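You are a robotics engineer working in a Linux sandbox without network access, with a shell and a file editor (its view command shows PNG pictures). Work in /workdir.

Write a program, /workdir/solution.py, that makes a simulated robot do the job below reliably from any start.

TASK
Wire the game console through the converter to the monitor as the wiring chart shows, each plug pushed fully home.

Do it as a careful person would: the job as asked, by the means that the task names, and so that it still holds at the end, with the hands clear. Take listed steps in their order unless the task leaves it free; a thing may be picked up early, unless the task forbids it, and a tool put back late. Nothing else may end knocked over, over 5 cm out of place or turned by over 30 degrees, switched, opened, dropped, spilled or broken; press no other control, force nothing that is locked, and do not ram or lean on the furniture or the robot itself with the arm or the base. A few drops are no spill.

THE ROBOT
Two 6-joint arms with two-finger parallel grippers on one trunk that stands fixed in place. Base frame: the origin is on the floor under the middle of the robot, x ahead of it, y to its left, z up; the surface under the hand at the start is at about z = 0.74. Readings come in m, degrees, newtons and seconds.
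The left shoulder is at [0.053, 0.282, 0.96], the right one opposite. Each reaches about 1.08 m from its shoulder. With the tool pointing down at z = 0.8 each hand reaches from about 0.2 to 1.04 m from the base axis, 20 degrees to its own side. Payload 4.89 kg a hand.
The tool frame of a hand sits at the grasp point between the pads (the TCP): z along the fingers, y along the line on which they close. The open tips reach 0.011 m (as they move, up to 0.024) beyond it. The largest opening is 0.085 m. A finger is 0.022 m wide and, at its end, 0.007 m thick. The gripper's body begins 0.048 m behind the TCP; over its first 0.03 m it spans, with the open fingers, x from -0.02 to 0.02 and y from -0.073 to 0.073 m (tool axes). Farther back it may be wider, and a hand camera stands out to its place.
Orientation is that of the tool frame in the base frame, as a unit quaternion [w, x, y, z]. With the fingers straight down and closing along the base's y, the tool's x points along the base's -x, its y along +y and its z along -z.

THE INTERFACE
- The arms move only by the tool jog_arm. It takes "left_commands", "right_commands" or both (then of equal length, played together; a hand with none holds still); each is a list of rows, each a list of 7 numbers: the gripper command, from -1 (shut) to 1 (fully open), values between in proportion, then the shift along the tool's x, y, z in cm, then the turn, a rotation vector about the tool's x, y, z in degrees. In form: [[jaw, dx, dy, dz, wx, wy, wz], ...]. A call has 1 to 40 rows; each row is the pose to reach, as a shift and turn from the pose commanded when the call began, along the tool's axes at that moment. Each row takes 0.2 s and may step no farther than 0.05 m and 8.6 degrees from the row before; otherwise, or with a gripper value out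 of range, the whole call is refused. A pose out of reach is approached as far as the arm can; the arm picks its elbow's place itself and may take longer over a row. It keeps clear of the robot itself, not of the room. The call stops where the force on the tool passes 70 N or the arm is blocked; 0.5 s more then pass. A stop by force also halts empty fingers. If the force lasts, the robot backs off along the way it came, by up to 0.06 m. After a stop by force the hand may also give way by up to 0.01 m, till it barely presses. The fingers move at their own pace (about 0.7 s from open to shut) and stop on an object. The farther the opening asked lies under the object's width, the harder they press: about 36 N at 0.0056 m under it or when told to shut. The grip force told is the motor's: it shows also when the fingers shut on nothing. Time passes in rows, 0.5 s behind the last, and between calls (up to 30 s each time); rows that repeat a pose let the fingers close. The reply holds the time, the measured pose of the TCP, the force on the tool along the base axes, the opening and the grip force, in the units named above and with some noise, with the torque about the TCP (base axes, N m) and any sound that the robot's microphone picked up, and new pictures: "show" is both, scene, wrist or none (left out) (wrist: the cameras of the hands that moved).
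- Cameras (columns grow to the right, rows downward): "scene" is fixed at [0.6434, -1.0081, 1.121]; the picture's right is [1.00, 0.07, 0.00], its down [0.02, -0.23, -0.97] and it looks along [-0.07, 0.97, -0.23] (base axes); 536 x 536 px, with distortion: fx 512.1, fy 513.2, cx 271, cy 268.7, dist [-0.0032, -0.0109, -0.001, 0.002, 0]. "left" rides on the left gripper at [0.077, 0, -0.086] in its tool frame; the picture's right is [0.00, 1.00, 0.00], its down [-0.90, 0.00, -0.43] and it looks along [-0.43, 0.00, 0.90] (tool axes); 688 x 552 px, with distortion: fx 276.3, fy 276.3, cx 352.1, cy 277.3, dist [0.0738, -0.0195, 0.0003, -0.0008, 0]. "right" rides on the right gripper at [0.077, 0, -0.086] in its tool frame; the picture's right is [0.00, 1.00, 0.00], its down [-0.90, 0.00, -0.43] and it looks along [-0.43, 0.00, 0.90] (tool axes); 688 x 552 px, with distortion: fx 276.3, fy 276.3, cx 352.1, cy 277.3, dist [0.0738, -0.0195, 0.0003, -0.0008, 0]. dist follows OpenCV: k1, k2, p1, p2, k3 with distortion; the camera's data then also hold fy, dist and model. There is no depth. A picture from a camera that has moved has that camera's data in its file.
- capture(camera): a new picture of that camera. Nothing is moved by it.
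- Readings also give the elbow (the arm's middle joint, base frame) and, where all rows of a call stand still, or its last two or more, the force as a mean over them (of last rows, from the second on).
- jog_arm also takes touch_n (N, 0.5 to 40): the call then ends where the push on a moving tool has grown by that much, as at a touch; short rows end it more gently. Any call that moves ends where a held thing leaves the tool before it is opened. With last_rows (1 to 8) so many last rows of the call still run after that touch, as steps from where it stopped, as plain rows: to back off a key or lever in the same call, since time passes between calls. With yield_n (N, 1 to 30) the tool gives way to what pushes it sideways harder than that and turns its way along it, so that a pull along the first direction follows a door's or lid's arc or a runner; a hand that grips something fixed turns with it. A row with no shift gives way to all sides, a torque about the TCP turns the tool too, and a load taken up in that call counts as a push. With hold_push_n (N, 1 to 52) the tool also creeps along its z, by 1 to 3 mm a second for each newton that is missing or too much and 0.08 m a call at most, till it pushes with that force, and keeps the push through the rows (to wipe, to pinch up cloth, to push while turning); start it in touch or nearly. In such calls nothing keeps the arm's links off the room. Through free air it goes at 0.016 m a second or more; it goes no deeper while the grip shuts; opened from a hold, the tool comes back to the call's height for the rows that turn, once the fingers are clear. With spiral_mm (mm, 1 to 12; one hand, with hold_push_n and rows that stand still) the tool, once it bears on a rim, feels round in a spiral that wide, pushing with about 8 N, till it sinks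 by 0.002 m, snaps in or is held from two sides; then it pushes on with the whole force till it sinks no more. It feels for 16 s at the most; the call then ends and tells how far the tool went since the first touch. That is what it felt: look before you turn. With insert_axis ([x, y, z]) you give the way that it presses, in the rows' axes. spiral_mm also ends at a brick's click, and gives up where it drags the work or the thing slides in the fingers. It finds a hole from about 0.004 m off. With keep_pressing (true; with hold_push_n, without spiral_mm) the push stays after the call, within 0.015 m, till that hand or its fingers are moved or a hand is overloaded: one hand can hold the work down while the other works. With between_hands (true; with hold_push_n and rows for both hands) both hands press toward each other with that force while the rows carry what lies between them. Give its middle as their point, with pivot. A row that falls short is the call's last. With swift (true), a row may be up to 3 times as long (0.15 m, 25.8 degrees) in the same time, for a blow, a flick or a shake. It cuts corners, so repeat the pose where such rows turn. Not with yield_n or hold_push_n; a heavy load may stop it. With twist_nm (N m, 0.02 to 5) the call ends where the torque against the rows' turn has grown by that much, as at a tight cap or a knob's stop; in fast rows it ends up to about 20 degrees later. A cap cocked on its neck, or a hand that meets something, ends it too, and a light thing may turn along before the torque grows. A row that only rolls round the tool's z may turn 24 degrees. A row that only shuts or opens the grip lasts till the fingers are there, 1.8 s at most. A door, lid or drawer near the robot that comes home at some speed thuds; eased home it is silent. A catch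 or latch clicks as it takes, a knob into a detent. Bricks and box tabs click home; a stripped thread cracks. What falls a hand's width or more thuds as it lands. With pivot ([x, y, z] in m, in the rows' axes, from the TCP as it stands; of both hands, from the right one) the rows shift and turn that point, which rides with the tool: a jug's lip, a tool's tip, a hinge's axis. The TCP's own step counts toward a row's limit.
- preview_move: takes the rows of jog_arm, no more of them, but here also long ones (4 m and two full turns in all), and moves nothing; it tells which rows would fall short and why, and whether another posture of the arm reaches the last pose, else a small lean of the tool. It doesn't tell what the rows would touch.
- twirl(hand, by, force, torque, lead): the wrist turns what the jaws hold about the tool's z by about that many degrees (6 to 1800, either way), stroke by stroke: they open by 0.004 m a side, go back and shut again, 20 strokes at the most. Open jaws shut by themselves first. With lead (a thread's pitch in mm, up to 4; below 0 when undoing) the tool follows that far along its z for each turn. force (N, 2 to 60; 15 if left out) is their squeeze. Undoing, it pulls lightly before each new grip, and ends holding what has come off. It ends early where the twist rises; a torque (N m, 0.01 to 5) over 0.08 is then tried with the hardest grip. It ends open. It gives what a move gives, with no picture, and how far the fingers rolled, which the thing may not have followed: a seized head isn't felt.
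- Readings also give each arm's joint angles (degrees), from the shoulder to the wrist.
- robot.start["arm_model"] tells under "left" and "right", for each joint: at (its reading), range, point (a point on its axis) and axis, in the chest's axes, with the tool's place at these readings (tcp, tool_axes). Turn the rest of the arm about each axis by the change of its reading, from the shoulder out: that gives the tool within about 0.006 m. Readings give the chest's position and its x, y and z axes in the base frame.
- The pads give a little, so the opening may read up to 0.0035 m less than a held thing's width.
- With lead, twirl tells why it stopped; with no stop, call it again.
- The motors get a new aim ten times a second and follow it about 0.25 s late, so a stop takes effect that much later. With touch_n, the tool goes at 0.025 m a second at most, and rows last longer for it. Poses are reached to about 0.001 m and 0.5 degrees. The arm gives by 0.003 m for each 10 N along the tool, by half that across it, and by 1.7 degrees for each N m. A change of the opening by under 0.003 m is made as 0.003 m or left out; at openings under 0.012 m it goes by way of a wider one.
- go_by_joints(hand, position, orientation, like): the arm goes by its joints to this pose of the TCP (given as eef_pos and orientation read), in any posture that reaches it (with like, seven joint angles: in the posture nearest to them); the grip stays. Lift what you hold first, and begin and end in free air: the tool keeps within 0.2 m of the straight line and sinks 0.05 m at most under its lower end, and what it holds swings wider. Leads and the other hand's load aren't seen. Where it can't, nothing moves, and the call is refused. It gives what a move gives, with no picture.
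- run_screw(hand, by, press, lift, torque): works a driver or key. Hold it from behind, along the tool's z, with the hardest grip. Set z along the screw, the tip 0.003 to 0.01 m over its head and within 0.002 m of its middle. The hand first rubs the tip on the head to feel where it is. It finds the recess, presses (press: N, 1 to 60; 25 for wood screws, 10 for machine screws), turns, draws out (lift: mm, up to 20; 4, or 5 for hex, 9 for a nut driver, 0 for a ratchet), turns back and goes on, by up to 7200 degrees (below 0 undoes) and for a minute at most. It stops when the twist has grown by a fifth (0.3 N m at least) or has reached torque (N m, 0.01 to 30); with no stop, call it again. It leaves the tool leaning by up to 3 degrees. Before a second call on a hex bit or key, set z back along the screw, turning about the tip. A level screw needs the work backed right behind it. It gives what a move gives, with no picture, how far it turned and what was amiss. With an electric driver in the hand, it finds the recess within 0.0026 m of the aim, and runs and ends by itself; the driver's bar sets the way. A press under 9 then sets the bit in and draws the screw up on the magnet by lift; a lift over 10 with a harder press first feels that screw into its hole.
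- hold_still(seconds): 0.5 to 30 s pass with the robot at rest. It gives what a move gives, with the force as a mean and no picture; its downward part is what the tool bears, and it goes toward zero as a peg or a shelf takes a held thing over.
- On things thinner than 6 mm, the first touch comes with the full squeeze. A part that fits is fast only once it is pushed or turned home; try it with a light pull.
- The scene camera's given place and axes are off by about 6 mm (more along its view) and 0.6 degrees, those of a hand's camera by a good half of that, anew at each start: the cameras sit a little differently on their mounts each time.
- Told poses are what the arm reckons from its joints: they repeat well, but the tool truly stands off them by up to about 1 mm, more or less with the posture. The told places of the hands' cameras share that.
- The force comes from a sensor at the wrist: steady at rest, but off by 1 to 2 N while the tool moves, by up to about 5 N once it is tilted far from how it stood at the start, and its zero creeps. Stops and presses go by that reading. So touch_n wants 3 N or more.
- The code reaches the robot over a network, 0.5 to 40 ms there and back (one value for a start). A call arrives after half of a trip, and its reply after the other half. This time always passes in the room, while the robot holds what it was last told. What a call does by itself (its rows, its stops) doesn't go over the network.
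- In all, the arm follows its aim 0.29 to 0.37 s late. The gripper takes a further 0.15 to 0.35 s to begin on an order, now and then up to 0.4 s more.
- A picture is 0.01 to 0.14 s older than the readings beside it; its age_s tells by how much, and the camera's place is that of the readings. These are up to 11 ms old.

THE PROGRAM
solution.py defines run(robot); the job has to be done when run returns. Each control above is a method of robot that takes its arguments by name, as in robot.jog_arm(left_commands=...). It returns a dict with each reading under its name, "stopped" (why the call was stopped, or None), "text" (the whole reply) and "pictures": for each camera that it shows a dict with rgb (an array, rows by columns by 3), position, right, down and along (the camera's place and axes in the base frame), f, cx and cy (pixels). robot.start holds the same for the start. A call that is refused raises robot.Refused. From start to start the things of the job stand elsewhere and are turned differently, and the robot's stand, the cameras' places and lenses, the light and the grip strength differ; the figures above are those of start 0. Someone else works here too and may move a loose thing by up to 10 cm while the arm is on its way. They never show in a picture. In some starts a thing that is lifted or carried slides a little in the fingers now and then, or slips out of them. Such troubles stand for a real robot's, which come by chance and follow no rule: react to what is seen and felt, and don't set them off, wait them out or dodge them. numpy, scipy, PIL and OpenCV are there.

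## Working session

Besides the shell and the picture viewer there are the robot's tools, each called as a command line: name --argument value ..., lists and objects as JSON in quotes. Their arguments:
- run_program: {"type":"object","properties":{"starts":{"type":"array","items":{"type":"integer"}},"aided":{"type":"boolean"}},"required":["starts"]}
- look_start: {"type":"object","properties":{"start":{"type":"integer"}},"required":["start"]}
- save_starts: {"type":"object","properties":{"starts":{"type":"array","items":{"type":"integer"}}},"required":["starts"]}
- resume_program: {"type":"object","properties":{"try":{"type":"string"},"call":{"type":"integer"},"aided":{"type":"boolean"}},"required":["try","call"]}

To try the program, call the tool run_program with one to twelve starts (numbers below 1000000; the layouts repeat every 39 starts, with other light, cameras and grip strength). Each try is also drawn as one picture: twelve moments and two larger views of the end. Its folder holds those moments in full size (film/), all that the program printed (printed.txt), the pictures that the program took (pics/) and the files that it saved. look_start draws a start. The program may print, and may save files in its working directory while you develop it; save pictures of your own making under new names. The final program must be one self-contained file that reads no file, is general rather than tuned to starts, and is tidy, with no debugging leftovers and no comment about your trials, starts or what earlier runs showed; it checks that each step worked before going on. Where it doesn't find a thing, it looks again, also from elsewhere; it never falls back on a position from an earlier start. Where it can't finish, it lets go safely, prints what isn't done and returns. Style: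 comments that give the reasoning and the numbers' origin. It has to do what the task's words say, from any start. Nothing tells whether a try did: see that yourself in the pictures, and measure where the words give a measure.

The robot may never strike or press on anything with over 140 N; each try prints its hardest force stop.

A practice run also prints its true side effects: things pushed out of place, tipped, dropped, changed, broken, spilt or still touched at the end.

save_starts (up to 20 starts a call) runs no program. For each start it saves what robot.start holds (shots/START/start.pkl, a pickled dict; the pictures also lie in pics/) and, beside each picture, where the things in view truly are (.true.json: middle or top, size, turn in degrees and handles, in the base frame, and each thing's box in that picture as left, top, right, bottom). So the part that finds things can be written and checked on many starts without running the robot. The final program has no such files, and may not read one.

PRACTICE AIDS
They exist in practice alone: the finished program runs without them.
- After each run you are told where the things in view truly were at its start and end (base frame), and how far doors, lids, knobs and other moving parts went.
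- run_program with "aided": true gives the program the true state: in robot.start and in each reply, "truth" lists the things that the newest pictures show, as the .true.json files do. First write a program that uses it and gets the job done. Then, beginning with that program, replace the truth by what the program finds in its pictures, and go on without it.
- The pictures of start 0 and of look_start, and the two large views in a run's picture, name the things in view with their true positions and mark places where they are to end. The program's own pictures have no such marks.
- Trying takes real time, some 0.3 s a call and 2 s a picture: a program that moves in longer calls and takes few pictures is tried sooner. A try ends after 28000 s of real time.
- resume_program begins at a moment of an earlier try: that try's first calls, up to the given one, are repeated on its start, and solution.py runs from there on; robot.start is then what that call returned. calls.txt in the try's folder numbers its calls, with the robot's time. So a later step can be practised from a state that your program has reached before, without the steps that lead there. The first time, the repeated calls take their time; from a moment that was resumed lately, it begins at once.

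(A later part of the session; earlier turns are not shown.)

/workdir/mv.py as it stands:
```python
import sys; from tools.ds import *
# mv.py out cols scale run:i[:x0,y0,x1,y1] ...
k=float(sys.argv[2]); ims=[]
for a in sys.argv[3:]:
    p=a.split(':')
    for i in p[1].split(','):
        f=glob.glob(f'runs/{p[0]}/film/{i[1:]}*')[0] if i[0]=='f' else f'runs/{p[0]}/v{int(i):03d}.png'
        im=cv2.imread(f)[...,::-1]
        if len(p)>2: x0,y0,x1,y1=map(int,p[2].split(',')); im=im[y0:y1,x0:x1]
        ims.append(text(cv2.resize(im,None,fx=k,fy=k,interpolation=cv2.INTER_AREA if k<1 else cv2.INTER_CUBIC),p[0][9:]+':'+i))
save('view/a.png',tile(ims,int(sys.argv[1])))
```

run_program --starts '[122,131,180,161,170,219,153,154,155,156,176,181]'

```text
start 122: the program ran to its end; ended at 483 s after 195 calls; force stops 0; side effects: none; picture: runs/038_start122/film.png
truly, at the start (base frame, m): video lead middle [0.517, 0.089, 0.743]; video lead plug middle [0.592, -0.029, 0.747], turned -135.0 degrees; video lead plug middle [0.637, 0.016, 0.747], turned -135.0 degrees; sound lead middle [0.51, -0.03, 0.742]; sound lead plug middle [0.626, -0.196, 0.746], turned -169.0 degrees; sound lead plug middle [0.669, -0.188, 0.746], turned -169.0 degrees; power lead middle [0.749, -0.145, 0.742]; power lead plug middle [0.672, -0.047, 0.746], turned 33.0 degrees; power lead plug middle [0.709, -0.023, 0.745], turned 33.0 degrees; screen lead middle [0.896, -0.226, 0.742]; screen lead plug middle [0.788, -0.135, 0.745], turned 41.0 degrees; screen lead plug middle [0.821, -0.106, 0.745], turned 41.0 degrees; game console middle [0.709, 0.29, 0.774], turned -41.0 degrees; light switch rocker middle [0.908, 0.342, 1.193], turned to 7.0 degrees (shut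 -7.0, open 7.0); door lever middle [0.644, 0.66, 1.021], turned to -0.0 degrees (shut 0.0, open 40.0)
truly, at the end (base frame, m): video lead middle [0.584, 0.014, 0.752]; video lead plug middle [0.719, 0.046, 0.773], turned -45.0 degrees; video lead plug middle [0.657, 0.146, 0.774], turned -41.0 degrees; sound lead middle [0.693, -0.112, 0.751]; sound lead plug middle [1.001, -0.161, 0.774], turned -63.0 degrees; sound lead plug middle [0.613, 0.193, 0.774], turned -41.0 degrees; power lead middle [0.779, -0.092, 0.757]; power lead plug middle [0.762, 0.01, 0.774], turned -45.0 degrees; power lead plug middle [0.922, -0.013, 0.774], turned -62.0 degrees; screen lead middle [0.809, -0.17, 0.753]; screen lead plug middle [0.796, -0.025, 0.774], turned -45.0 degrees; screen lead plug middle [0.973, -0.112, 0.774], turned -62.0 degrees; door middle [0.44, 0.864, 0.999], turned to 0.0 degrees (shut 0.0, open 100.0); door lever middle [0.644, 0.66, 1.021], turned to -0.0 degrees (shut 0.0, open 40.0)
truly, parts that move: light switch rocker turns from -7 (shut) to 7 (open) degrees: 7 at the start, 7 to 7 on the way, 7 at the end; door lever turns from 0 (shut) to 40 (open) degrees: -0 at the start, -0 to -0 on the way, -0 at the end; door turns from 0 (shut) to 100 (open) degrees: 0 at the start, 0 to 0 on the way, 0 at the end
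t 483.2 seated 8

start 131: the program ran to its end; ended at 706 s after 315 calls; force stops 0; side effects: none; picture: runs/038_start131/film.png
truly, at the start (base frame, m): video lead middle [0.571, 0.33, 0.742]; video lead plug middle [0.553, 0.191, 0.747], turned -174.0 degrees; video lead plug middle [0.617, 0.197, 0.747], turned -174.0 degrees; sound lead middle [0.452, 0.262, 0.739]; sound lead plug middle [0.538, 0.056, 0.746], turned -151.0 degrees; sound lead plug middle [0.576, 0.077, 0.746], turned -151.0 degrees; power lead middle [0.642, -0.103, 0.742]; power lead plug middle [0.633, 0.024, 0.746], turned -6.0 degrees; power lead plug middle [0.676, 0.019, 0.745], turned -6.0 degrees; screen lead middle [0.782, -0.259, 0.742]; screen lead plug middle [0.712, -0.136, 0.745], turned 21.0 degrees; screen lead plug middle [0.753, -0.121, 0.745], turned 21.0 degrees; game console middle [0.825, 0.232, 0.774], turned -93.0 degrees; rig monitor middle [0.896, -0.099, 0.852], turned -109.0 degrees
truly, at the end (base frame, m): video lead middle [0.551, 0.133, 0.754]; video lead plug middle [0.691, 0.074, 0.774], turned -90.0 degrees; video lead plug middle [0.678, 0.185, 0.774], turned -93.0 degrees; sound lead middle [0.554, -0.02, 0.752]; sound lead plug middle [0.76, -0.274, 0.774], turned -101.0 degrees; sound lead plug middle [0.688, 0.248, 0.774], turned -93.0 degrees; power lead middle [0.642, -0.079, 0.761]; power lead plug middle [0.696, 0.018, 0.774], turned -90.0 degrees; power lead plug middle [0.789, -0.109, 0.774], turned -100.0 degrees; screen lead middle [0.625, -0.153, 0.751]; screen lead plug middle [0.768, -0.218, 0.774], turned -101.0 degrees; screen lead plug middle [0.695, -0.03, 0.774], turned -90.0 degrees
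truly, parts that move: light switch rocker turns from -7 (shut) to 7 (open) degrees: 7 at the start, 7 to 7 on the way, 7 at the end
t 706.3 seated 8

start 180: the program ran to its end; ended at 411 s after 174 calls; force stops 0; side effects: none; picture: runs/038_start180/film.png
truly, at the start (base frame, m): video lead middle [0.441, 0.126, 0.743]; video lead plug middle [0.475, -0.01, 0.747], turned -153.0 degrees; video lead plug middle [0.532, 0.02, 0.747], turned -153.0 degrees; sound lead middle [0.485, -0.258, 0.598]; sound lead plug middle [0.604, -0.249, 0.747], turned -80.0 degrees; sound lead plug middle [0.59, -0.214, 0.747], turned -73.0 degrees; power lead middle [0.682, -0.187, 0.742]; power lead plug middle [0.578, -0.114, 0.746], turned 45.0 degrees; power lead plug middle [0.61, -0.083, 0.745], turned 45.0 degrees; screen lead middle [0.834, -0.213, 0.742]; screen lead plug middle [0.717, -0.133, 0.745], turned 46.0 degrees; screen lead plug middle [0.747, -0.101, 0.745], turned 46.0 degrees; game console middle [0.661, 0.29, 0.774], turned -43.0 degrees; light switch rocker middle [0.837, 0.342, 1.193], turned to 7.0 degrees (shut -7.0, open 7.0)
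truly, at the end (base frame, m): video lead middle [0.518, 0.021, 0.752]; video lead plug middle [0.649, 0.046, 0.774], turned -45.0 degrees; video lead plug middle [0.604, 0.147, 0.773], turned -43.0 degrees; sound lead middle [0.579, -0.104, 0.751]; sound lead plug middle [0.883, -0.187, 0.774], turned -75.0 degrees; sound lead plug middle [0.562, 0.195, 0.774], turned -43.0 degrees; power lead middle [0.7, -0.074, 0.781]; power lead plug middle [0.691, 0.01, 0.774], turned -45.0 degrees; power lead plug middle [0.838, -0.025, 0.774], turned -75.0 degrees; screen lead middle [0.698, -0.165, 0.753]; screen lead plug middle [0.725, -0.024, 0.774], turned -45.0 degrees; screen lead plug middle [0.866, -0.133, 0.774], turned -75.0 degrees; door lever middle [0.573, 0.66, 1.021], turned to -0.0 degrees (shut 0.0, open 40.0); door middle [0.369, 0.864, 0.999], turned to 0.0 degrees (shut 0.0, open 100.0)
truly, parts that move: light switch rocker turns from -7 (shut) to 7 (open) degrees: 7 at the start, 7 to 7 on the way, 7 at the end; door lever turns from 0 (shut) to 40 (open) degrees: -0 at the start, -0 to -0 on the way, -0 at the end; door turns from 0 (shut) to 100 (open) degrees: 0 at the start, 0 to 0 on the way, 0 at the end
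t 411.3 seated 8

start 161: the program ran to its end; ended at 431 s after 170 calls; force stops 0; side effects: none; picture: runs/038_start161/film.png
truly, at the start (base frame, m): video lead middle [0.517, 0.089, 0.743]; video lead plug middle [0.592, -0.029, 0.747], turned -135.0 degrees; video lead plug middle [0.637, 0.016, 0.747], turned -135.0 degrees; sound lead middle [0.51, -0.03, 0.742]; sound lead plug middle [0.626, -0.196, 0.746], turned -169.0 degrees; sound lead plug middle [0.669, -0.188, 0.746], turned -169.0 degrees; power lead middle [0.749, -0.145, 0.742]; power lead plug middle [0.672, -0.047, 0.746], turned 33.0 degrees; power lead plug middle [0.709, -0.023, 0.745], turned 33.0 degrees; screen lead middle [0.896, -0.226, 0.742]; screen lead plug middle [0.788, -0.135, 0.745], turned 41.0 degrees; screen lead plug middle [0.821, -0.106, 0.745], turned 41.0 degrees; game console middle [0.709, 0.29, 0.774], turned -41.0 degrees; light switch rocker middle [0.908, 0.342, 1.193], turned to 7.0 degrees (shut -7.0, open 7.0)
truly, at the end (base frame, m): video lead middle [0.584, 0.014, 0.753]; video lead plug middle [0.72, 0.046, 0.774], turned -45.0 degrees; video lead plug middle [0.657, 0.146, 0.774], turned -41.0 degrees; sound lead middle [0.696, -0.11, 0.751]; sound lead plug middle [1.005, -0.155, 0.774], turned -63.0 degrees; sound lead plug middle [0.613, 0.193, 0.774], turned -41.0 degrees; power lead middle [0.784, -0.091, 0.759]; power lead plug middle [0.762, 0.01, 0.774], turned -45.0 degrees; power lead plug middle [0.926, -0.007, 0.774], turned -63.0 degrees; screen lead middle [0.813, -0.168, 0.753]; screen lead plug middle [0.796, -0.024, 0.774], turned -45.0 degrees; screen lead plug middle [0.977, -0.106, 0.774],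 turned -63.0 degrees; door lever middle [0.644, 0.66, 1.021], turned to -0.0 degrees (shut 0.0, open 40.0); door middle [0.44, 0.864, 0.999], turned to 0.0 degrees (shut 0.0, open 100.0)
truly, parts that move: light switch rocker turns from -7 (shut) to 7 (open) degrees: 7 at the start, 7 to 7 on the way, 7 at the end; door lever turns from 0 (shut) to 40 (open) degrees: -0 at the start, -0 to -0 on the way, -0 at the end; door turns from 0 (shut) to 100 (open) degrees: 0 at the start, 0 to 0 on the way, 0 at the end
t 430.8 seated 8

start 170: the program ran to its end; ended at 521 s after 215 calls; force stops 0; side effects: none; picture: runs/038_start170/film.png
truly, at the start (base frame, m): video lead middle [0.571, 0.33, 0.742]; video lead plug middle [0.553, 0.191, 0.747], turned -174.0 degrees; video lead plug middle [0.617, 0.197, 0.747], turned -174.0 degrees; sound lead middle [0.452, 0.262, 0.739]; sound lead plug middle [0.538, 0.056, 0.746], turned -151.0 degrees; sound lead plug middle [0.576, 0.077, 0.746], turned -151.0 degrees; power lead middle [0.642, -0.103, 0.742]; power lead plug middle [0.633, 0.024, 0.746], turned -6.0 degrees; power lead plug middle [0.676, 0.019, 0.745], turned -6.0 degrees; screen lead middle [0.782, -0.259, 0.742]; screen lead plug middle [0.712, -0.136, 0.745], turned 21.0 degrees; screen lead plug middle [0.753, -0.121, 0.745], turned 21.0 degrees; game console middle [0.825, 0.232, 0.774], turned -93.0 degrees
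truly, at the end (base frame, m): video lead middle [0.551, 0.133, 0.754]; video lead plug middle [0.691, 0.074, 0.774], turned -90.0 degrees; video lead plug middle [0.678, 0.185, 0.774], turned -93.0 degrees; sound lead middle [0.559, -0.024, 0.751]; sound lead plug middle [0.764, -0.276, 0.774], turned -100.0 degrees; sound lead plug middle [0.688, 0.248, 0.774], turned -93.0 degrees; power lead middle [0.635, -0.077, 0.757]; power lead plug middle [0.696, 0.018, 0.774], turned -90.0 degrees; power lead plug middle [0.791, -0.11, 0.774], turned -100.0 degrees; screen lead middle [0.623, -0.152, 0.753]; screen lead plug middle [0.772, -0.22, 0.774], turned -100.0 degrees; screen lead plug middle [0.695, -0.03, 0.774], turned -90.0 degrees
truly, parts that move: light switch rocker turns from -7 (shut) to 7 (open) degrees: 7 at the start, 7 to 7 on the way, 7 at the end
t 521.2 seated 8

start 219: the program ran to its end; ended at 1074 s after 500 calls; force stops 0; side effects: rig sound a on the floor; rig sound b on the floor; picture: runs/038_start219/film.png
truly, at the start (base frame, m): video lead middle [0.441, 0.126, 0.743]; video lead plug middle [0.475, -0.01, 0.747], turned -153.0 degrees; video lead plug middle [0.532, 0.02, 0.747], turned -153.0 degrees; sound lead middle [0.485, -0.258, 0.598]; sound lead plug middle [0.604, -0.249, 0.747], turned -80.0 degrees; sound lead plug middle [0.59, -0.214, 0.747], turned -73.0 degrees; power lead middle [0.682, -0.187, 0.742]; power lead plug middle [0.578, -0.114, 0.746], turned 45.0 degrees; power lead plug middle [0.61, -0.083, 0.745], turned 45.0 degrees; screen lead middle [0.834, -0.213, 0.742]; screen lead plug middle [0.717, -0.133, 0.745], turned 46.0 degrees; screen lead plug middle [0.747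, -0.101, 0.745], turned 46.0 degrees; light switch rocker middle [0.837, 0.342, 1.193], turned to 7.0 degrees (shut -7.0, open 7.0); game console middle [0.661, 0.29, 0.774], turned -43.0 degrees; door lever middle [0.573, 0.66, 1.021], turned to -0.0 degrees (shut 0.0, open 40.0)
truly, at the end (base frame, m): video lead middle [0.518, 0.021, 0.754]; video lead plug middle [0.649, 0.046, 0.774], turned -45.0 degrees; video lead plug middle [0.604, 0.147, 0.774], turned -43.0 degrees; sound lead middle [0.617, -0.278, 0.002]; sound lead plug middle [0.428, -0.204, 0.006], turned 41.0 degrees; sound lead plug middle [0.418, -0.291, 0.006], turned 54.0 degrees; power lead middle [0.7, -0.096, 0.757]; power lead plug middle [0.691, 0.009, 0.773], turned -45.0 degrees; power lead plug middle [0.837, -0.024, 0.774], turned -76.0 degrees; screen lead middle [0.703, -0.169, 0.753]; screen lead plug middle [0.725, -0.024, 0.774], turned -45.0 degrees; screen lead plug middle [0.864, -0.132, 0.774], turned -76.0 degrees; door lever middle [0.573, 0.66, 1.021], turned to -0.0 degrees (shut 0.0, open 40.0); door middle [0.369, 0.864, 0.999], turned to 0.0 degrees (shut 0.0, open 100.0)
truly, parts that move: light switch rocker turns from -7 (shut) to 7 (open) degrees: 7 at the start, 7 to 7 on the way, 7 at the end; door lever turns from 0 (shut) to 40 (open) degrees: -0 at the start, -0 to -0 on the way, -0 at the end; door turns from 0 (shut) to 100 (open) degrees: 0 at the start, 0 to 0 on the way, 0 at the end
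Not done: no plug in monitor SOUND IN, console SOUND OUT
t 1074.4 seated 6

start 153: the program ran to its end; ended at 527 s after 203 calls; force stops 0; side effects: none; picture: runs/038_start153/film.png
truly, at the start (base frame, m): video lead middle [0.421, -0.071, 0.743]; video lead plug middle [0.543, -0.139, 0.747], turned -106.0 degrees; video lead plug middle [0.561, -0.077, 0.747], turned -106.0 degrees; sound lead middle [0.462, -0.068, 0.745]; sound lead plug middle [0.559, -0.257, 0.746], turned -146.0 degrees; sound lead plug middle [0.595, -0.232, 0.746], turned -146.0 degrees; power lead middle [0.724, -0.259, 0.742]; power lead plug middle [0.634, -0.169, 0.746], turned 35.0 degrees; power lead plug middle [0.67, -0.144, 0.745], turned 35.0 degrees; screen lead middle [0.882, -0.255, 0.742]; screen lead plug middle [0.755, -0.199, 0.745], turned 64.0 degrees; screen lead plug middle [0.774, -0.16, 0.745], turned 64.0 degrees; game console middle [0.645, 0.141, 0.774], turned -43.0 degrees; light switch rocker middle [0.872, 0.236, 1.193], turned to 7.0 degrees (shut -7.0, open 7.0); rig monitor middle [0.959, -0.18, 0.852], turned -41.0 degrees
truly, at the end (base frame, m): video lead middle [0.541, -0.122, 0.752]; video lead plug middle [0.684, -0.06, 0.774], turned -45.0 degrees; video lead plug middle [0.588, -0.002, 0.774], turned -43.0 degrees; sound lead middle [0.68, -0.211, 0.749]; sound lead plug middle [0.546, 0.046, 0.774], turned -43.0 degrees; sound lead plug middle [0.969, -0.3, 0.774], turned -40.0 degrees; power lead middle [0.718, -0.26, 0.742]; power lead plug middle [0.634, -0.169, 0.746], turned 35.0 degrees; power lead plug middle [0.646, -0.158, 0.745], turned 43.0 degrees; screen lead middle [0.879, -0.302,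 0.754]; screen lead plug middle [0.791, -0.393, 0.753], turned 84.0 degrees; screen lead plug middle [0.807, -0.269, 0.751], turned 48.0 degrees; rig monitor middle [0.96, -0.18, 0.852], turned -40.0 degrees; door middle [0.404, 0.758, 0.999], turned to 0.0 degrees (shut 0.0, open 100.0)
truly, parts that move: light switch rocker turns from -7 (shut) to 7 (open) degrees: 7 at the start, 7 to 7 on the way, 7 at the end; door lever turns from 0 (shut) to 40 (open) degrees: -0 at the start, -0 to -0 on the way, -0 at the end; door turns from 0 (shut) to 100 (open) degrees: 0 at the start, 0 to 0 on the way, 0 at the end
Not done: no plug in monitor INPUT B, monitor 5 V OUT, converter 5 V IN, converter SCREEN OUT
t 526.9 seated 4

start 154: the program ran to its end; ended at 476 s after 183 calls; force stops 0; side effects: none; picture: runs/038_start154/film.png
truly, at the start (base frame, m): video lead middle [0.33, -0.079, 0.742]; video lead plug middle [0.326, -0.219, 0.747], turned -168.0 degrees; video lead plug middle [0.389, -0.207, 0.747], turned -168.0 degrees; sound lead middle [0.269, -0.24, 0.742]; sound lead plug middle [0.265, -0.458, 0.746], turned 174.0 degrees; sound lead plug middle [0.308, -0.463, 0.746], turned 174.0 degrees; power lead middle [0.384, -0.439, 0.742]; power lead plug middle [0.377, -0.333, 0.746], turned 24.0 degrees; power lead plug middle [0.417, -0.316, 0.745], turned 24.0 degrees; screen lead middle [0.442, -0.627, 0.742]; screen lead plug middle [0.401, -0.491, 0.745], turned 8.0 degrees; screen lead plug middle [0.445, -0.485, 0.745], turned 8.0 degrees; game console middle [0.642, -0.159, 0.774], turned -90.0 degrees; rig monitor middle [0.573, -0.603, 0.852], turned -84.0 degrees; door lever middle [0.872, 0.162, 1.021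], turned to -0.0 degrees (shut 0.0, open 40.0); light switch rocker middle [0.834, -0.25, 1.193], turned to 7.0 degrees (shut -7.0, open 7.0)
truly, at the end (base frame, m): video lead middle [0.394, -0.335, 0.761]; video lead plug middle [0.492, -0.326, 0.774], turned -90.0 degrees; video lead plug middle [0.498, -0.216, 0.774], turned -90.0 degrees; sound lead middle [0.377, -0.435, 0.756]; sound lead plug middle [0.505, -0.152, 0.774], turned -89.0 degrees; sound lead plug middle [0.497, -0.695, 0.774], turned -84.0 degrees; power lead middle [0.397, -0.43, 0.759]; power lead plug middle [0.496, -0.382, 0.774], turned -90.0 degrees; power lead plug middle [0.477, -0.529, 0.774], turned -84.0 degrees; screen lead middle [0.445, -0.574, 0.758]; screen lead plug middle [0.496, -0.43, 0.774], turned -90.0 degrees; screen lead plug middle [0.489, -0.64, 0.774], turned -84.0 degrees
truly, parts that move: door lever turns from 0 (shut) to 40 (open) degrees: -0 at the start, -0 to -0 on the way, -0 at the end; light switch rocker turns from -7 (shut) to 7 (open) degrees: 7 at the start, 7 to 7 on the way, 7 at the end
t 475.9 seated 8

start 155: the program ran to its end; ended at 992 s after 433 calls; force stops 0; side effects: none; picture: runs/038_start155/film.png
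truly, at the start (base frame, m): video lead middle [0.437, 0.211, 0.743]; video lead plug middle [0.468, 0.075, 0.747], turned -154.0 degrees; video lead plug middle [0.525, 0.103, 0.747], turned -154.0 degrees; sound lead middle [0.399, 0.062, 0.742]; sound lead plug middle [0.541, -0.104, 0.746], turned -143.0 degrees; sound lead plug middle [0.577, -0.078, 0.746], turned -143.0 degrees; power lead middle [0.629, -0.106, 0.744]; power lead plug middle [0.541, -0.015, 0.746], turned 37.0 degrees; power lead plug middle [0.572, 0.004, 0.745], turned 36.0 degrees; screen lead middle [0.666, -0.063, 0.742]; screen lead plug middle [0.591, 0.058, 0.745], turned 26.0 degrees; screen lead plug middle [0.632, 0.075, 0.745], turned 22.0 degrees; light switch rocker middle [0.837, 0.413, 1.193], turned to 7.0 degrees (shut -7.0, open 7.0); game console middle [0.649, 0.344, 0.774], turned -48.0 degrees
truly, at the end (base frame, m): video lead middle [0.507, 0.084, 0.752]; video lead plug middle [0.649, 0.117, 0.774], turned -45.0 degrees; video lead plug middle [0.58, 0.206, 0.772], turned -48.0 degrees; sound lead middle [0.643, -0.045, 0.75]; sound lead plug middle [0.961, -0.103, 0.774], turned -41.0 degrees; sound lead plug middle [0.542, 0.258, 0.774], turned -48.0 degrees; power lead middle [0.691, -0.053, 0.757]; power lead plug middle [0.691, 0.08, 0.774], turned -45.0 degrees; power lead plug middle [0.831, 0.003, 0.774], turned -40.0 degrees; screen lead middle [0.739, -0.098, 0.755]; screen lead plug middle [0.725, 0.046, 0.774], turned -45.0 degrees; screen lead plug middle [0.917, -0.069, 0.774], turned -40.0 degrees; door lever middle [0.573, 0.731, 1.021], turned to -0.0 degrees (shut 0.0, open 40.0); door middle [0.369, 0.935, 0.999], turned to 0.0 degrees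 (shut 0.0, open 100.0)
truly, parts that move: light switch rocker turns from -7 (shut) to 7 (open) degrees: 7 at the start, 7 to 7 on the way, 7 at the end; door lever turns from 0 (shut) to 40 (open) degrees: -0 at the start, -0 to -0 on the way, -0 at the end; door turns from 0 (shut) to 100 (open) degrees: 0 at the start, 0 to 0 on the way, 0 at the end
t 992.1 seated 8

start 156: the program ran to its end; ended at 413 s after 168 calls; force stops 0; side effects: none; picture: runs/038_start156/film.png
truly, at the start (base frame, m): video lead middle [0.488, 0.18, 0.743]; video lead plug middle [0.479, 0.04, 0.747], turned -171.0 degrees; video lead plug middle [0.542, 0.05, 0.747], turned -171.0 degrees; sound lead middle [0.493, -0.089, 0.742]; sound lead plug middle [0.614, -0.259, 0.746], turned -162.0 degrees; sound lead plug middle [0.655, -0.246, 0.746], turned -162.0 degrees; power lead middle [0.688, -0.153, 0.742]; power lead plug middle [0.584, -0.095, 0.746], turned 65.0 degrees; power lead plug middle [0.603, -0.056, 0.745], turned 65.0 degrees; screen lead middle [0.818, -0.242, 0.742]; screen lead plug middle [0.724, -0.135, 0.745], turned 32.0 degrees; screen lead plug middle [0.762, -0.112, 0.745], turned 32.0 degrees; game console middle [0.602, 0.251, 0.774], turned -41.0 degrees; light switch rocker middle [0.837, 0.342, 1.193], turned to 7.0 degrees (shut -7.0, open 7.0); door lever middle [0.573, 0.66, 1.021], turned to -0.0 degrees (shut 0.0, open 40.0)
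truly, at the end (base frame, m): video lead middle [0.535, 0.113, 0.753]; video lead plug middle [0.649, 0.046, 0.774], turned -45.0 degrees; video lead plug middle [0.578, 0.089, 0.777], turned -34.0 degrees; sound lead middle [0.619, -0.173, 0.749]; sound lead plug middle [0.911, -0.207, 0.774], turned -52.0 degrees; sound lead plug middle [0.529, 0.131, 0.774], turned -34.0 degrees; power lead middle [0.658, -0.112, 0.756]; power lead plug middle [0.691, 0.01, 0.774], turned -45.0 degrees; power lead plug middle [0.804, -0.077, 0.774], turned -51.0 degrees; screen lead middle [0.709, -0.187, 0.752]; screen lead plug middle [0.725, -0.025, 0.774], turned -45.0 degrees; screen lead plug middle [0.874, -0.165, 0.773], turned -52.0 degrees; door lever middle [0.573, 0.66, 1.021], turned to -0.0 degrees (shut 0.0, open 40.0); door middle [0.369, 0.864, 0.999], turned to 0.0 degrees (shut 0.0, open 100.0)
truly, parts that move: light switch rocker turns from -7 (shut) to 7 (open) degrees: 7 at the start, 7 to 7 on the way, 7 at the end; door lever turns from 0 (shut) to 40 (open) degrees: -0 at the start, -0 to -0 on the way, -0 at the end; door turns from 0 (shut) to 100 (open) degrees: 0 at the start, 0 to 0 on the way, 0 at the end
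t 413.0 seated 8

start 176: the program ran to its end; ended at 601 s after 229 calls; force stops 0; side effects: none; picture: runs/038_start176/film.png
truly, at the start (base frame, m): video lead middle [0.475, 0.086, 0.743]; video lead plug middle [0.548, -0.033, 0.747], turned -135.0 degrees; video lead plug middle [0.594, 0.012, 0.747], turned -135.0 degrees; sound lead middle [0.338, 0.031, 0.74]; sound lead plug middle [0.475, -0.145, 0.746], turned -136.0 degrees; sound lead plug middle [0.507, -0.115, 0.746], turned -136.0 degrees; power lead middle [0.673, -0.193, 0.742]; power lead plug middle [0.567, -0.124, 0.746], turned 47.0 degrees; power lead plug middle [0.598, -0.092, 0.745], turned 47.0 degrees; screen lead middle [0.847, -0.165, 0.742]; screen lead plug middle [0.72, -0.102, 0.745], turned 55.0 degrees; screen lead plug middle [0.746, -0.066, 0.745], turned 55.0 degrees; light switch rocker middle [0.837, 0.342, 1.193], turned to 7.0 degrees (shut -7.0, open 7.0); game console middle [0.667, 0.293, 0.774], turned -45.0 degrees; door lever middle [0.573, 0.66, 1.021], turned to -0.0 degrees (shut 0.0, open 40.0)
truly, at the end (base frame, m): video lead middle [0.519, 0.023, 0.752]; video lead plug middle [0.649, 0.046, 0.774], turned -45.0 degrees; video lead plug middle [0.604, 0.152, 0.773], turned -45.0 degrees; sound lead middle [0.677, -0.072, 0.751]; sound lead plug middle [1.002, -0.088, 0.774], turned -39.0 degrees; sound lead plug middle [0.564, 0.202, 0.774], turned -45.0 degrees; power lead middle [0.738, -0.09, 0.76]; power lead plug middle [0.691, 0.01, 0.774], turned -45.0 degrees; power lead plug middle [0.87, 0.016, 0.774], turned -39.0 degrees; screen lead middle [0.793, -0.151, 0.752]; screen lead plug middle [0.725, -0.025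, 0.774], turned -45.0 degrees; screen lead plug middle [0.957, -0.055, 0.774], turned -39.0 degrees; door lever middle [0.573, 0.66, 1.021], turned to -0.0 degrees (shut 0.0, open 40.0); door middle [0.369, 0.864, 0.999], turned to 0.0 degrees (shut 0.0, open 100.0)
truly, parts that move: light switch rocker turns from -7 (shut) to 7 (open) degrees: 7 at the start, 7 to 7 on the way, 7 at the end; door lever turns from 0 (shut) to 40 (open) degrees: -0 at the start, -0 to -0 on the way, -0 at the end; door turns from 0 (shut) to 100 (open) degrees: 0 at the start, 0 to 0 on the way, 0 at the end
t 601.5 seated 8

start 181: the program ran to its end; ended at 433 s after 178 calls; force stops 0; side effects: none; picture: runs/038_start181/film.png
truly, at the start (base frame, m): video lead middle [0.462, 0.101, 0.743]; video lead plug middle [0.51, -0.031, 0.747], turned -147.0 degrees; video lead plug middle [0.563, 0.004, 0.747], turned -147.0 degrees; sound lead middle [0.517, -0.106, 0.742]; sound lead plug middle [0.684, -0.252, 0.746], turned -130.0 degrees; sound lead plug middle [0.712, -0.218, 0.746], turned -130.0 degrees; power lead middle [0.715, -0.125, 0.742]; power lead plug middle [0.604, -0.064, 0.746], turned 51.0 degrees; power lead plug middle [0.631, -0.03, 0.745], turned 51.0 degrees; screen lead middle [0.916, -0.161, 0.742]; screen lead plug middle [0.792, -0.093, 0.745], turned 52.0 degrees; screen lead plug middle [0.819, -0.058, 0.745], turned 52.0 degrees; light switch rocker middle [0.837, 0.342, 1.193], turned to 7.0 degrees (shut -7.0, open 7.0); game console middle [0.645, 0.263, 0.774], turned -52.0 degrees; door lever middle [0.573, 0.66, 1.021], turned to -0.0 degrees (shut 0.0, open 40.0)
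truly, at the end (base frame, m): video lead middle [0.491, 0.043, 0.753]; video lead plug middle [0.649, 0.046, 0.774], turned -45.0 degrees; video lead plug middle [0.566, 0.131, 0.774], turned -52.0 degrees; sound lead middle [0.655, 0.016, 0.752]; sound lead plug middle [0.991, -0.098, 0.774], turned -43.0 degrees; sound lead plug middle [0.532, 0.185, 0.774], turned -52.0 degrees; power lead middle [0.736, -0.09, 0.756]; power lead plug middle [0.691, 0.01, 0.774], turned -45.0 degrees; power lead plug middle [0.866, 0.014, 0.774], turned -43.0 degrees; screen lead middle [0.786, -0.155, 0.753]; screen lead plug middle [0.725, -0.024, 0.774], turned -45.0 degrees; screen lead plug middle [0.949, -0.062, 0.774], turned -43.0 degrees; door lever middle [0.573, 0.66, 1.021], turned to -0.0 degrees (shut 0.0, open 40.0); door middle [0.369, 0.864, 0.999], turned to 0.0 degrees (shut 0.0, open 100.0)
truly, parts that move: light switch rocker turns from -7 (shut) to 7 (open) degrees: 7 at the start, 7 to 7 on the way, 7 at the end; door lever turns from 0 (shut) to 40 (open) degrees: -0 at the start, -0 to -0 on the way, -0 at the end; door turns from 0 (shut) to 100 (open) degrees: 0 at the start, 0 to 0 on the way, 0 at the end
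t 433.3 seated 8
```

```bash
cd /workdir
./sm '038*' | sed -E 's/\|[a-z]{4}\.[A-Z0-9]+ //g' | cut -c1-900; ./lg 038_start219 3 40 170 | grep -v "VIEW" | cut -c1-160
```

```text
122(5):  |21 moni.SOUND v4 [plug slipped in fingers] |78 conv.VIDEO v12 c303 FETCH v13 |149 conv.SCREE v22 c123 FETCH v23 c112 FETCH v24 c139 FETCH v25 c200 checkT
131(14):  |61 conv.VIDEO v10 c305 FETCH v11 |85 moni.INPUT v13 FETCH v14 v15 |113 moni.5VOUT v17 c2142 FETCH v18 v19 c324 FETCH v20 c254 FETCH v21 c292 [fingers did not get down round plug] |149 conv.5VIN v22 c259 FETCH v23 c308 FETCH v24 c302 FETCH v25 c302 [fingers did not get down round plug] |181 moni.5VOUT v26 c286 FETCH v27 c316 FETCH v28 c278 FETCH v29 c344 [fingers did not get down round plug] checkT |219 conv.SCREE v33 v34 c20 FETCH v35 [plug slipped in fingers] |240 conv.5VIN v37 c258 FETCH v38 |285 moni.5VOUT v43 checkT
153(36):  |5 moni.SOUND v2 [plug slipped in fingers] |20 moni.SOUND v5 c1229 [plug slipped in fingers] checkT |56 cons.SOUND v13 c39 FETCH v14 |80 cons.VIDEO v16 c103 FETCH v17 |119 moni.INPUT v22 FETCH v23 [fingers did not get down round plug] |135 moni.INPUT v24 c58 FETCH v25 [plug slipped in fingers] checkT |165 moni.INPUT v31 c38 FETCH v32 c1292 [plug slipped in fingers] checkT |195 conv.SCREE v38 [fingers did not close on plug] |203 moni.INPUT [there is no clear way for arm] [there is no clear way for arm] |203 conv.SCREE [there is no clear way for arm] [there is no clear way for arm] |203 moni.INPUT [there is no clear way for arm] [there is no clear way for arm] |203 conv.SCREE [there is no clear way for arm] [there is no clear way for arm] ++ |203 conv.5VIN [there is no clear way for arm] |203 moni.5VOUT [there is no clear way for arm] |203 conv.5VIN [there is no clear way for arm
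154(37):  |7 moni.SOUND v3 FETCH v4 c97 [plug slipped in fingers] |108 conv.5VIN v18 c34 FETCH v19 |148 moni.5VOUT v24 c154 FETCH v25 checkT
155(38):  |20 cons.SOUND v4 v5 c52 FETCH v6 |46 moni.INPUT v8 spiral@59! nosnap jabF jabF [plug did not go home] |75 cons.VIDEO v11 c107 FETCH v12 c15 |116 conv.VIDEO v17 c14 FETCH v18 c20 |139 moni.INPUT v20 FETCH v21 FETCH v22 FETCH v23 v24 FETCH v25 FETCH v26 FETCH v27 FETCH v28 nofetch [hand cannot get at its plug] nosnap SHORT@211! 214SEE( monitor SOUND IN 11.08)  checkF |214 moni.INPUT v39 FETCH v40 FETCH v41 v42 c52 [plug stood on edge] pop@271! 278SEE( monitor SOUND IN 3.87)  checkF nosnap 290SEE( console VIDEO OUT 0.42)  nosnap 297SEE( console SOUND OUT 0.07)  nosnap 303SEE( converter VIDEO IN 0)  nosnap 309SEE( converter SCREEN OUT 0)  checkF |326 moni.INPUT v54 c42 [plug stood on edge] checkT |359 conv.5VIN v61 c52 FETCH v62 |383 moni.INPUT v64 v65 c14 [plug stood on edge] checkT |403 moni.INPUT v70 checkT
156(0):  |35 cons.VIDEO v6 c17 FETCH v7 |59 conv.VIDEO v9 c361 FETCH v10 freecord nosnap spiral@84! |103 conv.SCREE v14 c34 FETCH v15 |142 conv.5VIN v19 checkT
161(5):  |66 conv.VIDEO v10 c282 FETCH v11 |135 conv.SCREE v19 c106 FETCH v20 checkT
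170(14):  |16 moni.SOUND v4 nosnap jabT |66 conv.VIDEO v11 c317 FETCH v12 |90 moni.INPUT v14 FETCH v15 FETCH v16 FETCH v17 FETCH v18 v19 |137 moni.5VOUT v21 FETCH v22 |178 conv.SCREE v26 v27 c170 FETCH v28 checkT
176(20):  |11 moni.SOUND v3 c60 [plug slipped in fingers] |26 moni.SOUND v6 v7 c188 FETCH v8 c46 FETCH v9 c88 [plug slipped in fingers] checkT |129 moni.INPUT v24 FETCH v25 |153 moni.5VOUT v27 c157 FETCH v28 c207 FETCH v29 |203 conv.SCREE v34 checkT
180(24):  |43 conv.VIDEO v7 c14 FETCH v8 |111 conv.SCREE v16 c227 FETCH v17 |135 moni.INPUT v19 v20 c215 FETCH v21 v22 checkT
181(25):  |49 cons.SOUND v8 v9 c34 FETCH v10 c28 FETCH v11 c18 |143 conv.SCREE v21 c45 FETCH v22 checkT
219(24):  |13 moni.SOUND v3 thud@21! [plug slipped in fingers] |23 moni.SOUND [its plug is not in sight] checkT +++ |132 cons.SOUND [its plug is not in sight] |146 cons.SOUND [its plug is not in sight] checkT +++ |271 conv.SCREE v101 c208 FETCH v102 |295 moni.SOUND [its plug is not in sight] checkT ++++ |395 cons.SOUND [its plug is not in sight] checkT ++++ |495 None. [no plug in monitor SOUND IN, console SOUND OUT]
[3] search_devices -> <console [575,198.9] h47.1 s0.95 v1.00> <converter [697,23.9] h45.0 s0.95 v1.00> <monitor [860,-62.0] h9.1 s0.89 v1.00>
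[3] slide_path -> (<monitor [860,-62.0] h9.1 s0.89 v1.00> <monitor [869,-109.0] h15.1 s0.89 v1.00>)
[4] r 15 P[316,-557,1139.1] h-28.1 l-0.1 F [-0,-0,0.2] w 85.2 
[5] l 19 P[900,90,864.7] h-87.3 l17.8 F [0,-0,0.5] w 40.5 
[6] l 8 T8 P[900,89,795.5] h-87.4 l17.7 F [0,0,0.5] w 40.5 
[7] l 21 T38 P[897,39,795.7] h-81.3 l17.3 F [-17,-2,1.6] w 40.8 
[8] l 4 P[895,47,875.4] h-81.6 l18.0 F [-0,-1,0.3] w 40.5 
[9] l 20 P[307,569,1139.4] h31.2 l0.2 F [0,-0,-0.1] w 85.2 
[10] r 16 P[741,-132,939.5] h15.1 l19.9 F [-0,-0,0.4] w 85.2 
[11] refit <monitor [867,-102.2] h13.6 s0.89 v1.00> -> True <monitor [869,-103.0] h14.3 s0.96 v1.00>
[11] note_plugs -> (<screen [707,-121.6] h136 s0.93> <screen [738,-89.8] h135 s0.92>)
[12] r 6 P[591,-82,1009.3] h44.8 l10.0 F [-0,-0,0.7] w 85.2 
[13] note_plugs -> (<round power [569,-104.2] h136 s0.97> <flat power [600,-72.4] h135 s0.95> <video [483,-25.1] h-63 s0.92> <video [541,4.7] h-62 s0.90> <sound
[13] next_port -> monitor SOUND IN
[14] r 8 P[638,-243,832.6] h12.2 l-0.0 F [-0,0,0.5] w 21.3 
[15] note_plugs -> (<round power [568,-103.9] h135 s0.98> <flat power [600,-72.5] h134 s0.95> <sound [617,-247.0] h12 s0.90> <sound [602,-210.6] h18 s0.88>)
[15] clutter <sound [617,-247.0] h12 s0.90> 0
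[15] approach -> (<sound [617,-247.0] h12 s0.90> H(sound l0 [-15,0,22.1]))
[16] r 5 P[602,-250,784.1] h12.3 l-0.0 F [0,0,0.6] w 21.3 
[17] r 6 T7 P[602,-250,767.1] h12.3 l-0.0 F [-0,0,0.7] w 21.3 
[18] r 1 P[602,-250,767.1] h11.8 l-0.0 F [-0,-0,0.4] w 11.6 
[19] r 10 T25 P[603,-250,766.7] h11.8 l0.2 F [0,0,1.8] w 11.6 TOUCH
[19] pick -> H(sound l0 [-14,0,21.1])
[20] r 3 T7 P[603,-250,824.5] h11.8 l0.2 F [-0,0,0.3] w 0.0 the held thing left the tool; the commanded pose is now the measured o 
[21] r 8 T7 P[841,-197,840.2] h14.1 l12.2 F [-0,-0,0.9] w 0.0 {'heard': 'thud,thud'} 
[22] r 1 P[841,-197,840.2] h14.1 l12.2 F [0,-0,0.9] w 20.7 
[23] r 4 P[838,-197,900.6] h14.1 l12.2 F [0,-0,0.4] w 20.7 
[23] lay_down -> None
[23] PRINT monitor SOUND IN: the plug slipped in the fingers
[23] next_port -> monitor SOUND IN
[24] r 8 P[591,-82,1010.7] h45.0 l9.9 F [0,-0,0.6] w 85.2 
[25] note_plugs -> (<round power [569,-104.0] h135 s0.97> <flat power [600,-72.3] h134 s0.94> <video [483,-24.7] h-63 s0.92> <video [541,4.9] h-62 s0.91> <scree
[26] r 6 P[753,-188,949.9] h44.9 l10.0 F [-0,0,1.0] w 85.2 
[27] note_plugs -> (<round power [568,-103.7] h135 s0.96> <flat power [599,-72.2] h135 s0.96> <screen [707,-121.5] h135 s0.94> <screen [737,-90.0] h136 s0.92> <
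[28] r 9 P[498,65,950.0] h44.8 l10.0 F [-0,-0,1.1] w 85.2 
[29] note_plugs -> (<video [484,-26.0] h-63 s0.95> <video [542,3.2] h-62 s0.94> <round power [570,-105.5] h135 s0.92> <flat power [602,-74.9] h134 s0.84> <scree
[30] r 9 P[634,-237,940.2] h64.9 l10.0 F [-0,0,0.7] w 85.2 
[31] note_plugs -> (<round power [569,-103.2] h135 s0.97> <flat power [600,-71.6] h134 s0.93> <screen [707,-121.3] h135 s0.92> <screen [738,-88.8] h135 s0.89> <
[32] r 7 P[449,-54,940.4] h25.1 l9.6 F [0,-0,0.4] w 85.2 
[33] note_plugs -> (<video [485,-25.9] h-62 s0.96> <video [543,3.4] h-62 s0.95> <round power [571,-105.7] h135 s0.93> <flat power [602,-74.4] h135 s0.86>)
[34] r 11 P[853,-188,989.9] h15.3 l9.9 F [-0,0,0.3] w 85.2 
[35] note_plugs -> (<screen [737,-90.4] h136 s0.93> <screen [707,-122.5] h136 s0.93>)
[36] r 13 P[428,122,969.8] h94.8 l9.8 F [0,0,1.0] w 85.2 
[37] note_plugs -> (<video [541,3.3] h-63 s0.78>)
[37] PRINT monitor SOUND IN: its plug is not in sight
[38] r 8 P[538,159,870.0] h47.1 l10.0 F [-0,-0,0.7] w 85.2 
[39] refit <console [575,198.9] h47.1 s0.95 v1.00> -> True <console [576,198.9] h47.1 s0.97 v0.97>
[39] offset -> (0.00 -1.63 1.51)
[39] offset -> (-0.00 0.00 0.00)
[40] r 6 P[658,-14,869.9] h45.2 l10.0 F [-0,0,0.6] w 85.2 
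```

```bash
cd /workdir && python mv.py 3 0.62 038_start219:2,3,4,7 038_start180:3,4; ./lg 038_start180 13 26 120 | grep -v "note_plugs\|VIEW"; grep -c "left the tool" runs/0{28,35,36,37,38}*/log.txt | grep -v ":0"; grep -h -B2 "left the tool" runs/0{2,3}*/log.txt | grep -v "^--" | sed -E "s/\{'touch_n': ([0-9]+)\.0\}/T\1/; s/ +/ /g; s/the held thing.*/LEFT/; s/the force on.*/TOUCH/" | cut -c1-100 | grep "LEFT"
```

```text
[13] next_port -> monitor SOUND IN
[14] r 8 P[636,-243,832.7] h13.0 l0.1 F [-0,0,0.6] w 21.3 
[15] clutter <sound [616,-247.3] h11 s0.91> 0
[15] approach -> (<sound [616,-247.3] h11 s0.91> H(sound l0 [-15,0,22.1]))
[16] r 5 P[601,-249,783.4] h11.1 l-0.1 F [-0,0,0.4] w 21.3 
[17] r 5 T7 P[601,-249,767.7] h11.1 l-0.1 F [0,0,0.6] w 21.3 
[18] r 1 P[601,-249,767.7] h11.1 l-0.1 F [0,0,0.9] w 11.8 
[19] r 10 T25 P[601,-249,765.3] h11.2 l0.4 F [0,0,1.2] w 11.8 TOUCH
[19] pick -> H(sound l0 [-15,-0,19.7])
[20] r 3 T7 P[601,-250,824.5] h11.3 l-0.1 F [-0,0,-0.9] w 11.8 
[21] r 9 T7 P[840,-198,838.0] h14.2 l12.0 F [-0,0,0.0] w 11.8 
[22] offset -> (0.48 -0.42 0.20)
[22] refit <monitor [867,-103.8] h14.3 s0.98 v1.00> -> True <monitor [867,-103.3] h14.3 s0.97 v0.78>
[22] aim_at -> P[873,-188,794.0] h14.3 l0.0
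[23] r 4 P[854,-194,793.1] h14.2 l-0.2 F [0,0,0.0] w 11.8 
[24] r 8 P[864,-190,793.4] h14.2 l-0.4 F [-3,1,-0.7] w 11.8 
[25] r 13 T25 P[878,-189,793.1] h14.3 l-0.0 F [-13,-1,0.4] w 11.8 {'heard': 'snap'} 
[25] push -> True
[26] r 2 P[878,-189,793.0] h14.1 l0.5 F [-3,-1,-1.5] w 11.8 
runs/035_start126/log.txt:1
runs/036_start132/log.txt:1
runs/036_start134/log.txt:1
runs/036_start151/log.txt:1
runs/037_start141/log.txt:1
runs/037_start148/log.txt:1
runs/037_start149/log.txt:1
runs/038_start122/log.txt:1
runs/038_start131/log.txt:1
runs/038_start161/log.txt:1
runs/038_start219/log.txt:1
[213 t548] jog r 3 T7 P[404.5, -356.2, 824.3] h117.0 l-0.0 F [-0.5, -0.3, -0.8] w 0.0 LEFT
[116 t250] jog r 3 T7 P[371.7, -345.0, 824.7] h135.0 l0.1 F [0.9, -0.1, -0.4] w 0.0 LEFT
[184 t433] jog r 3 T7 P[613.7, -68.0, 804.9] h165.6 l-0.3 F [-0.1, 0.3, -0.4] w 0.0 LEFT
[19 t62] jog r 3 T7 P[454.8, -320.3, 824.8] h108.8 l0.1 F [0.3, 0.1, -0.4] w 0.0 LEFT
[194 t436] jog r 9 P[681.0, -0.8, 798.7] h44.7 l0.4 F [-0.6, 1.0, 0.5] w 0.0 LEFT
[54 t150] jog r 16 T7 P[559.2, 73.0, 840.0] h-27.5 l2.9 F [-0.1, -0.9, 0.3] w 0.0 LEFT
[24 t66] jog r 3 T7 P[519.5, -231.3, 807.6] h-49.3 l0.0 F [0.1, 0.2, -0.3] w 0.0 LEFT
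[167 t422] jog r 3 T7 P[410.7, -374.8, 821.9] h112.8 l0.1 F [0.2, -0.4, -0.4] w 0.0 LEFT
[292 t730] jog r 3 T7 P[791.0, -121.6, 824.4] h87.0 l-0.1 F [-0.4, -0.2, -0.5] w 0.0 LEFT
[57 t156] jog r 3 T7 P[662.4, 90.6, 815.3] h132.9 l-0.2 F [0.5, 0.1, 0.0] w 0.0 LEFT
[96 t234] jog r 3 T7 P[636.0, -7.3, 817.0] h147.1 l0.1 F [0.1, -0.0, -0.7] w 0.0 LEFT
[28 t99] jog r 3 T7 P[623.1, -185.3, 794.7] h-79.0 l19.8 F [-0.3, -0.4, -0.5] w 0.0 LEFT
[238 t537] jog r 18 T7 P[703.0, -178.9, 839.8] h100.2 l0.6 F [-0.0, -0.8, -0.4] w 0.0 LEFT
[16 t66] jog l 4 P[963.8, 73.1, 851.7] h-65.9 l18.0 F [0.3, 0.7, -0.2] w 70.4 LEFT
[20 t64] jog r 3 T7 P[603.0, -250.0, 824.5] h11.8 l0.2 F [-0.2, 0.6, 0.3] w 0.0 LEFT
```

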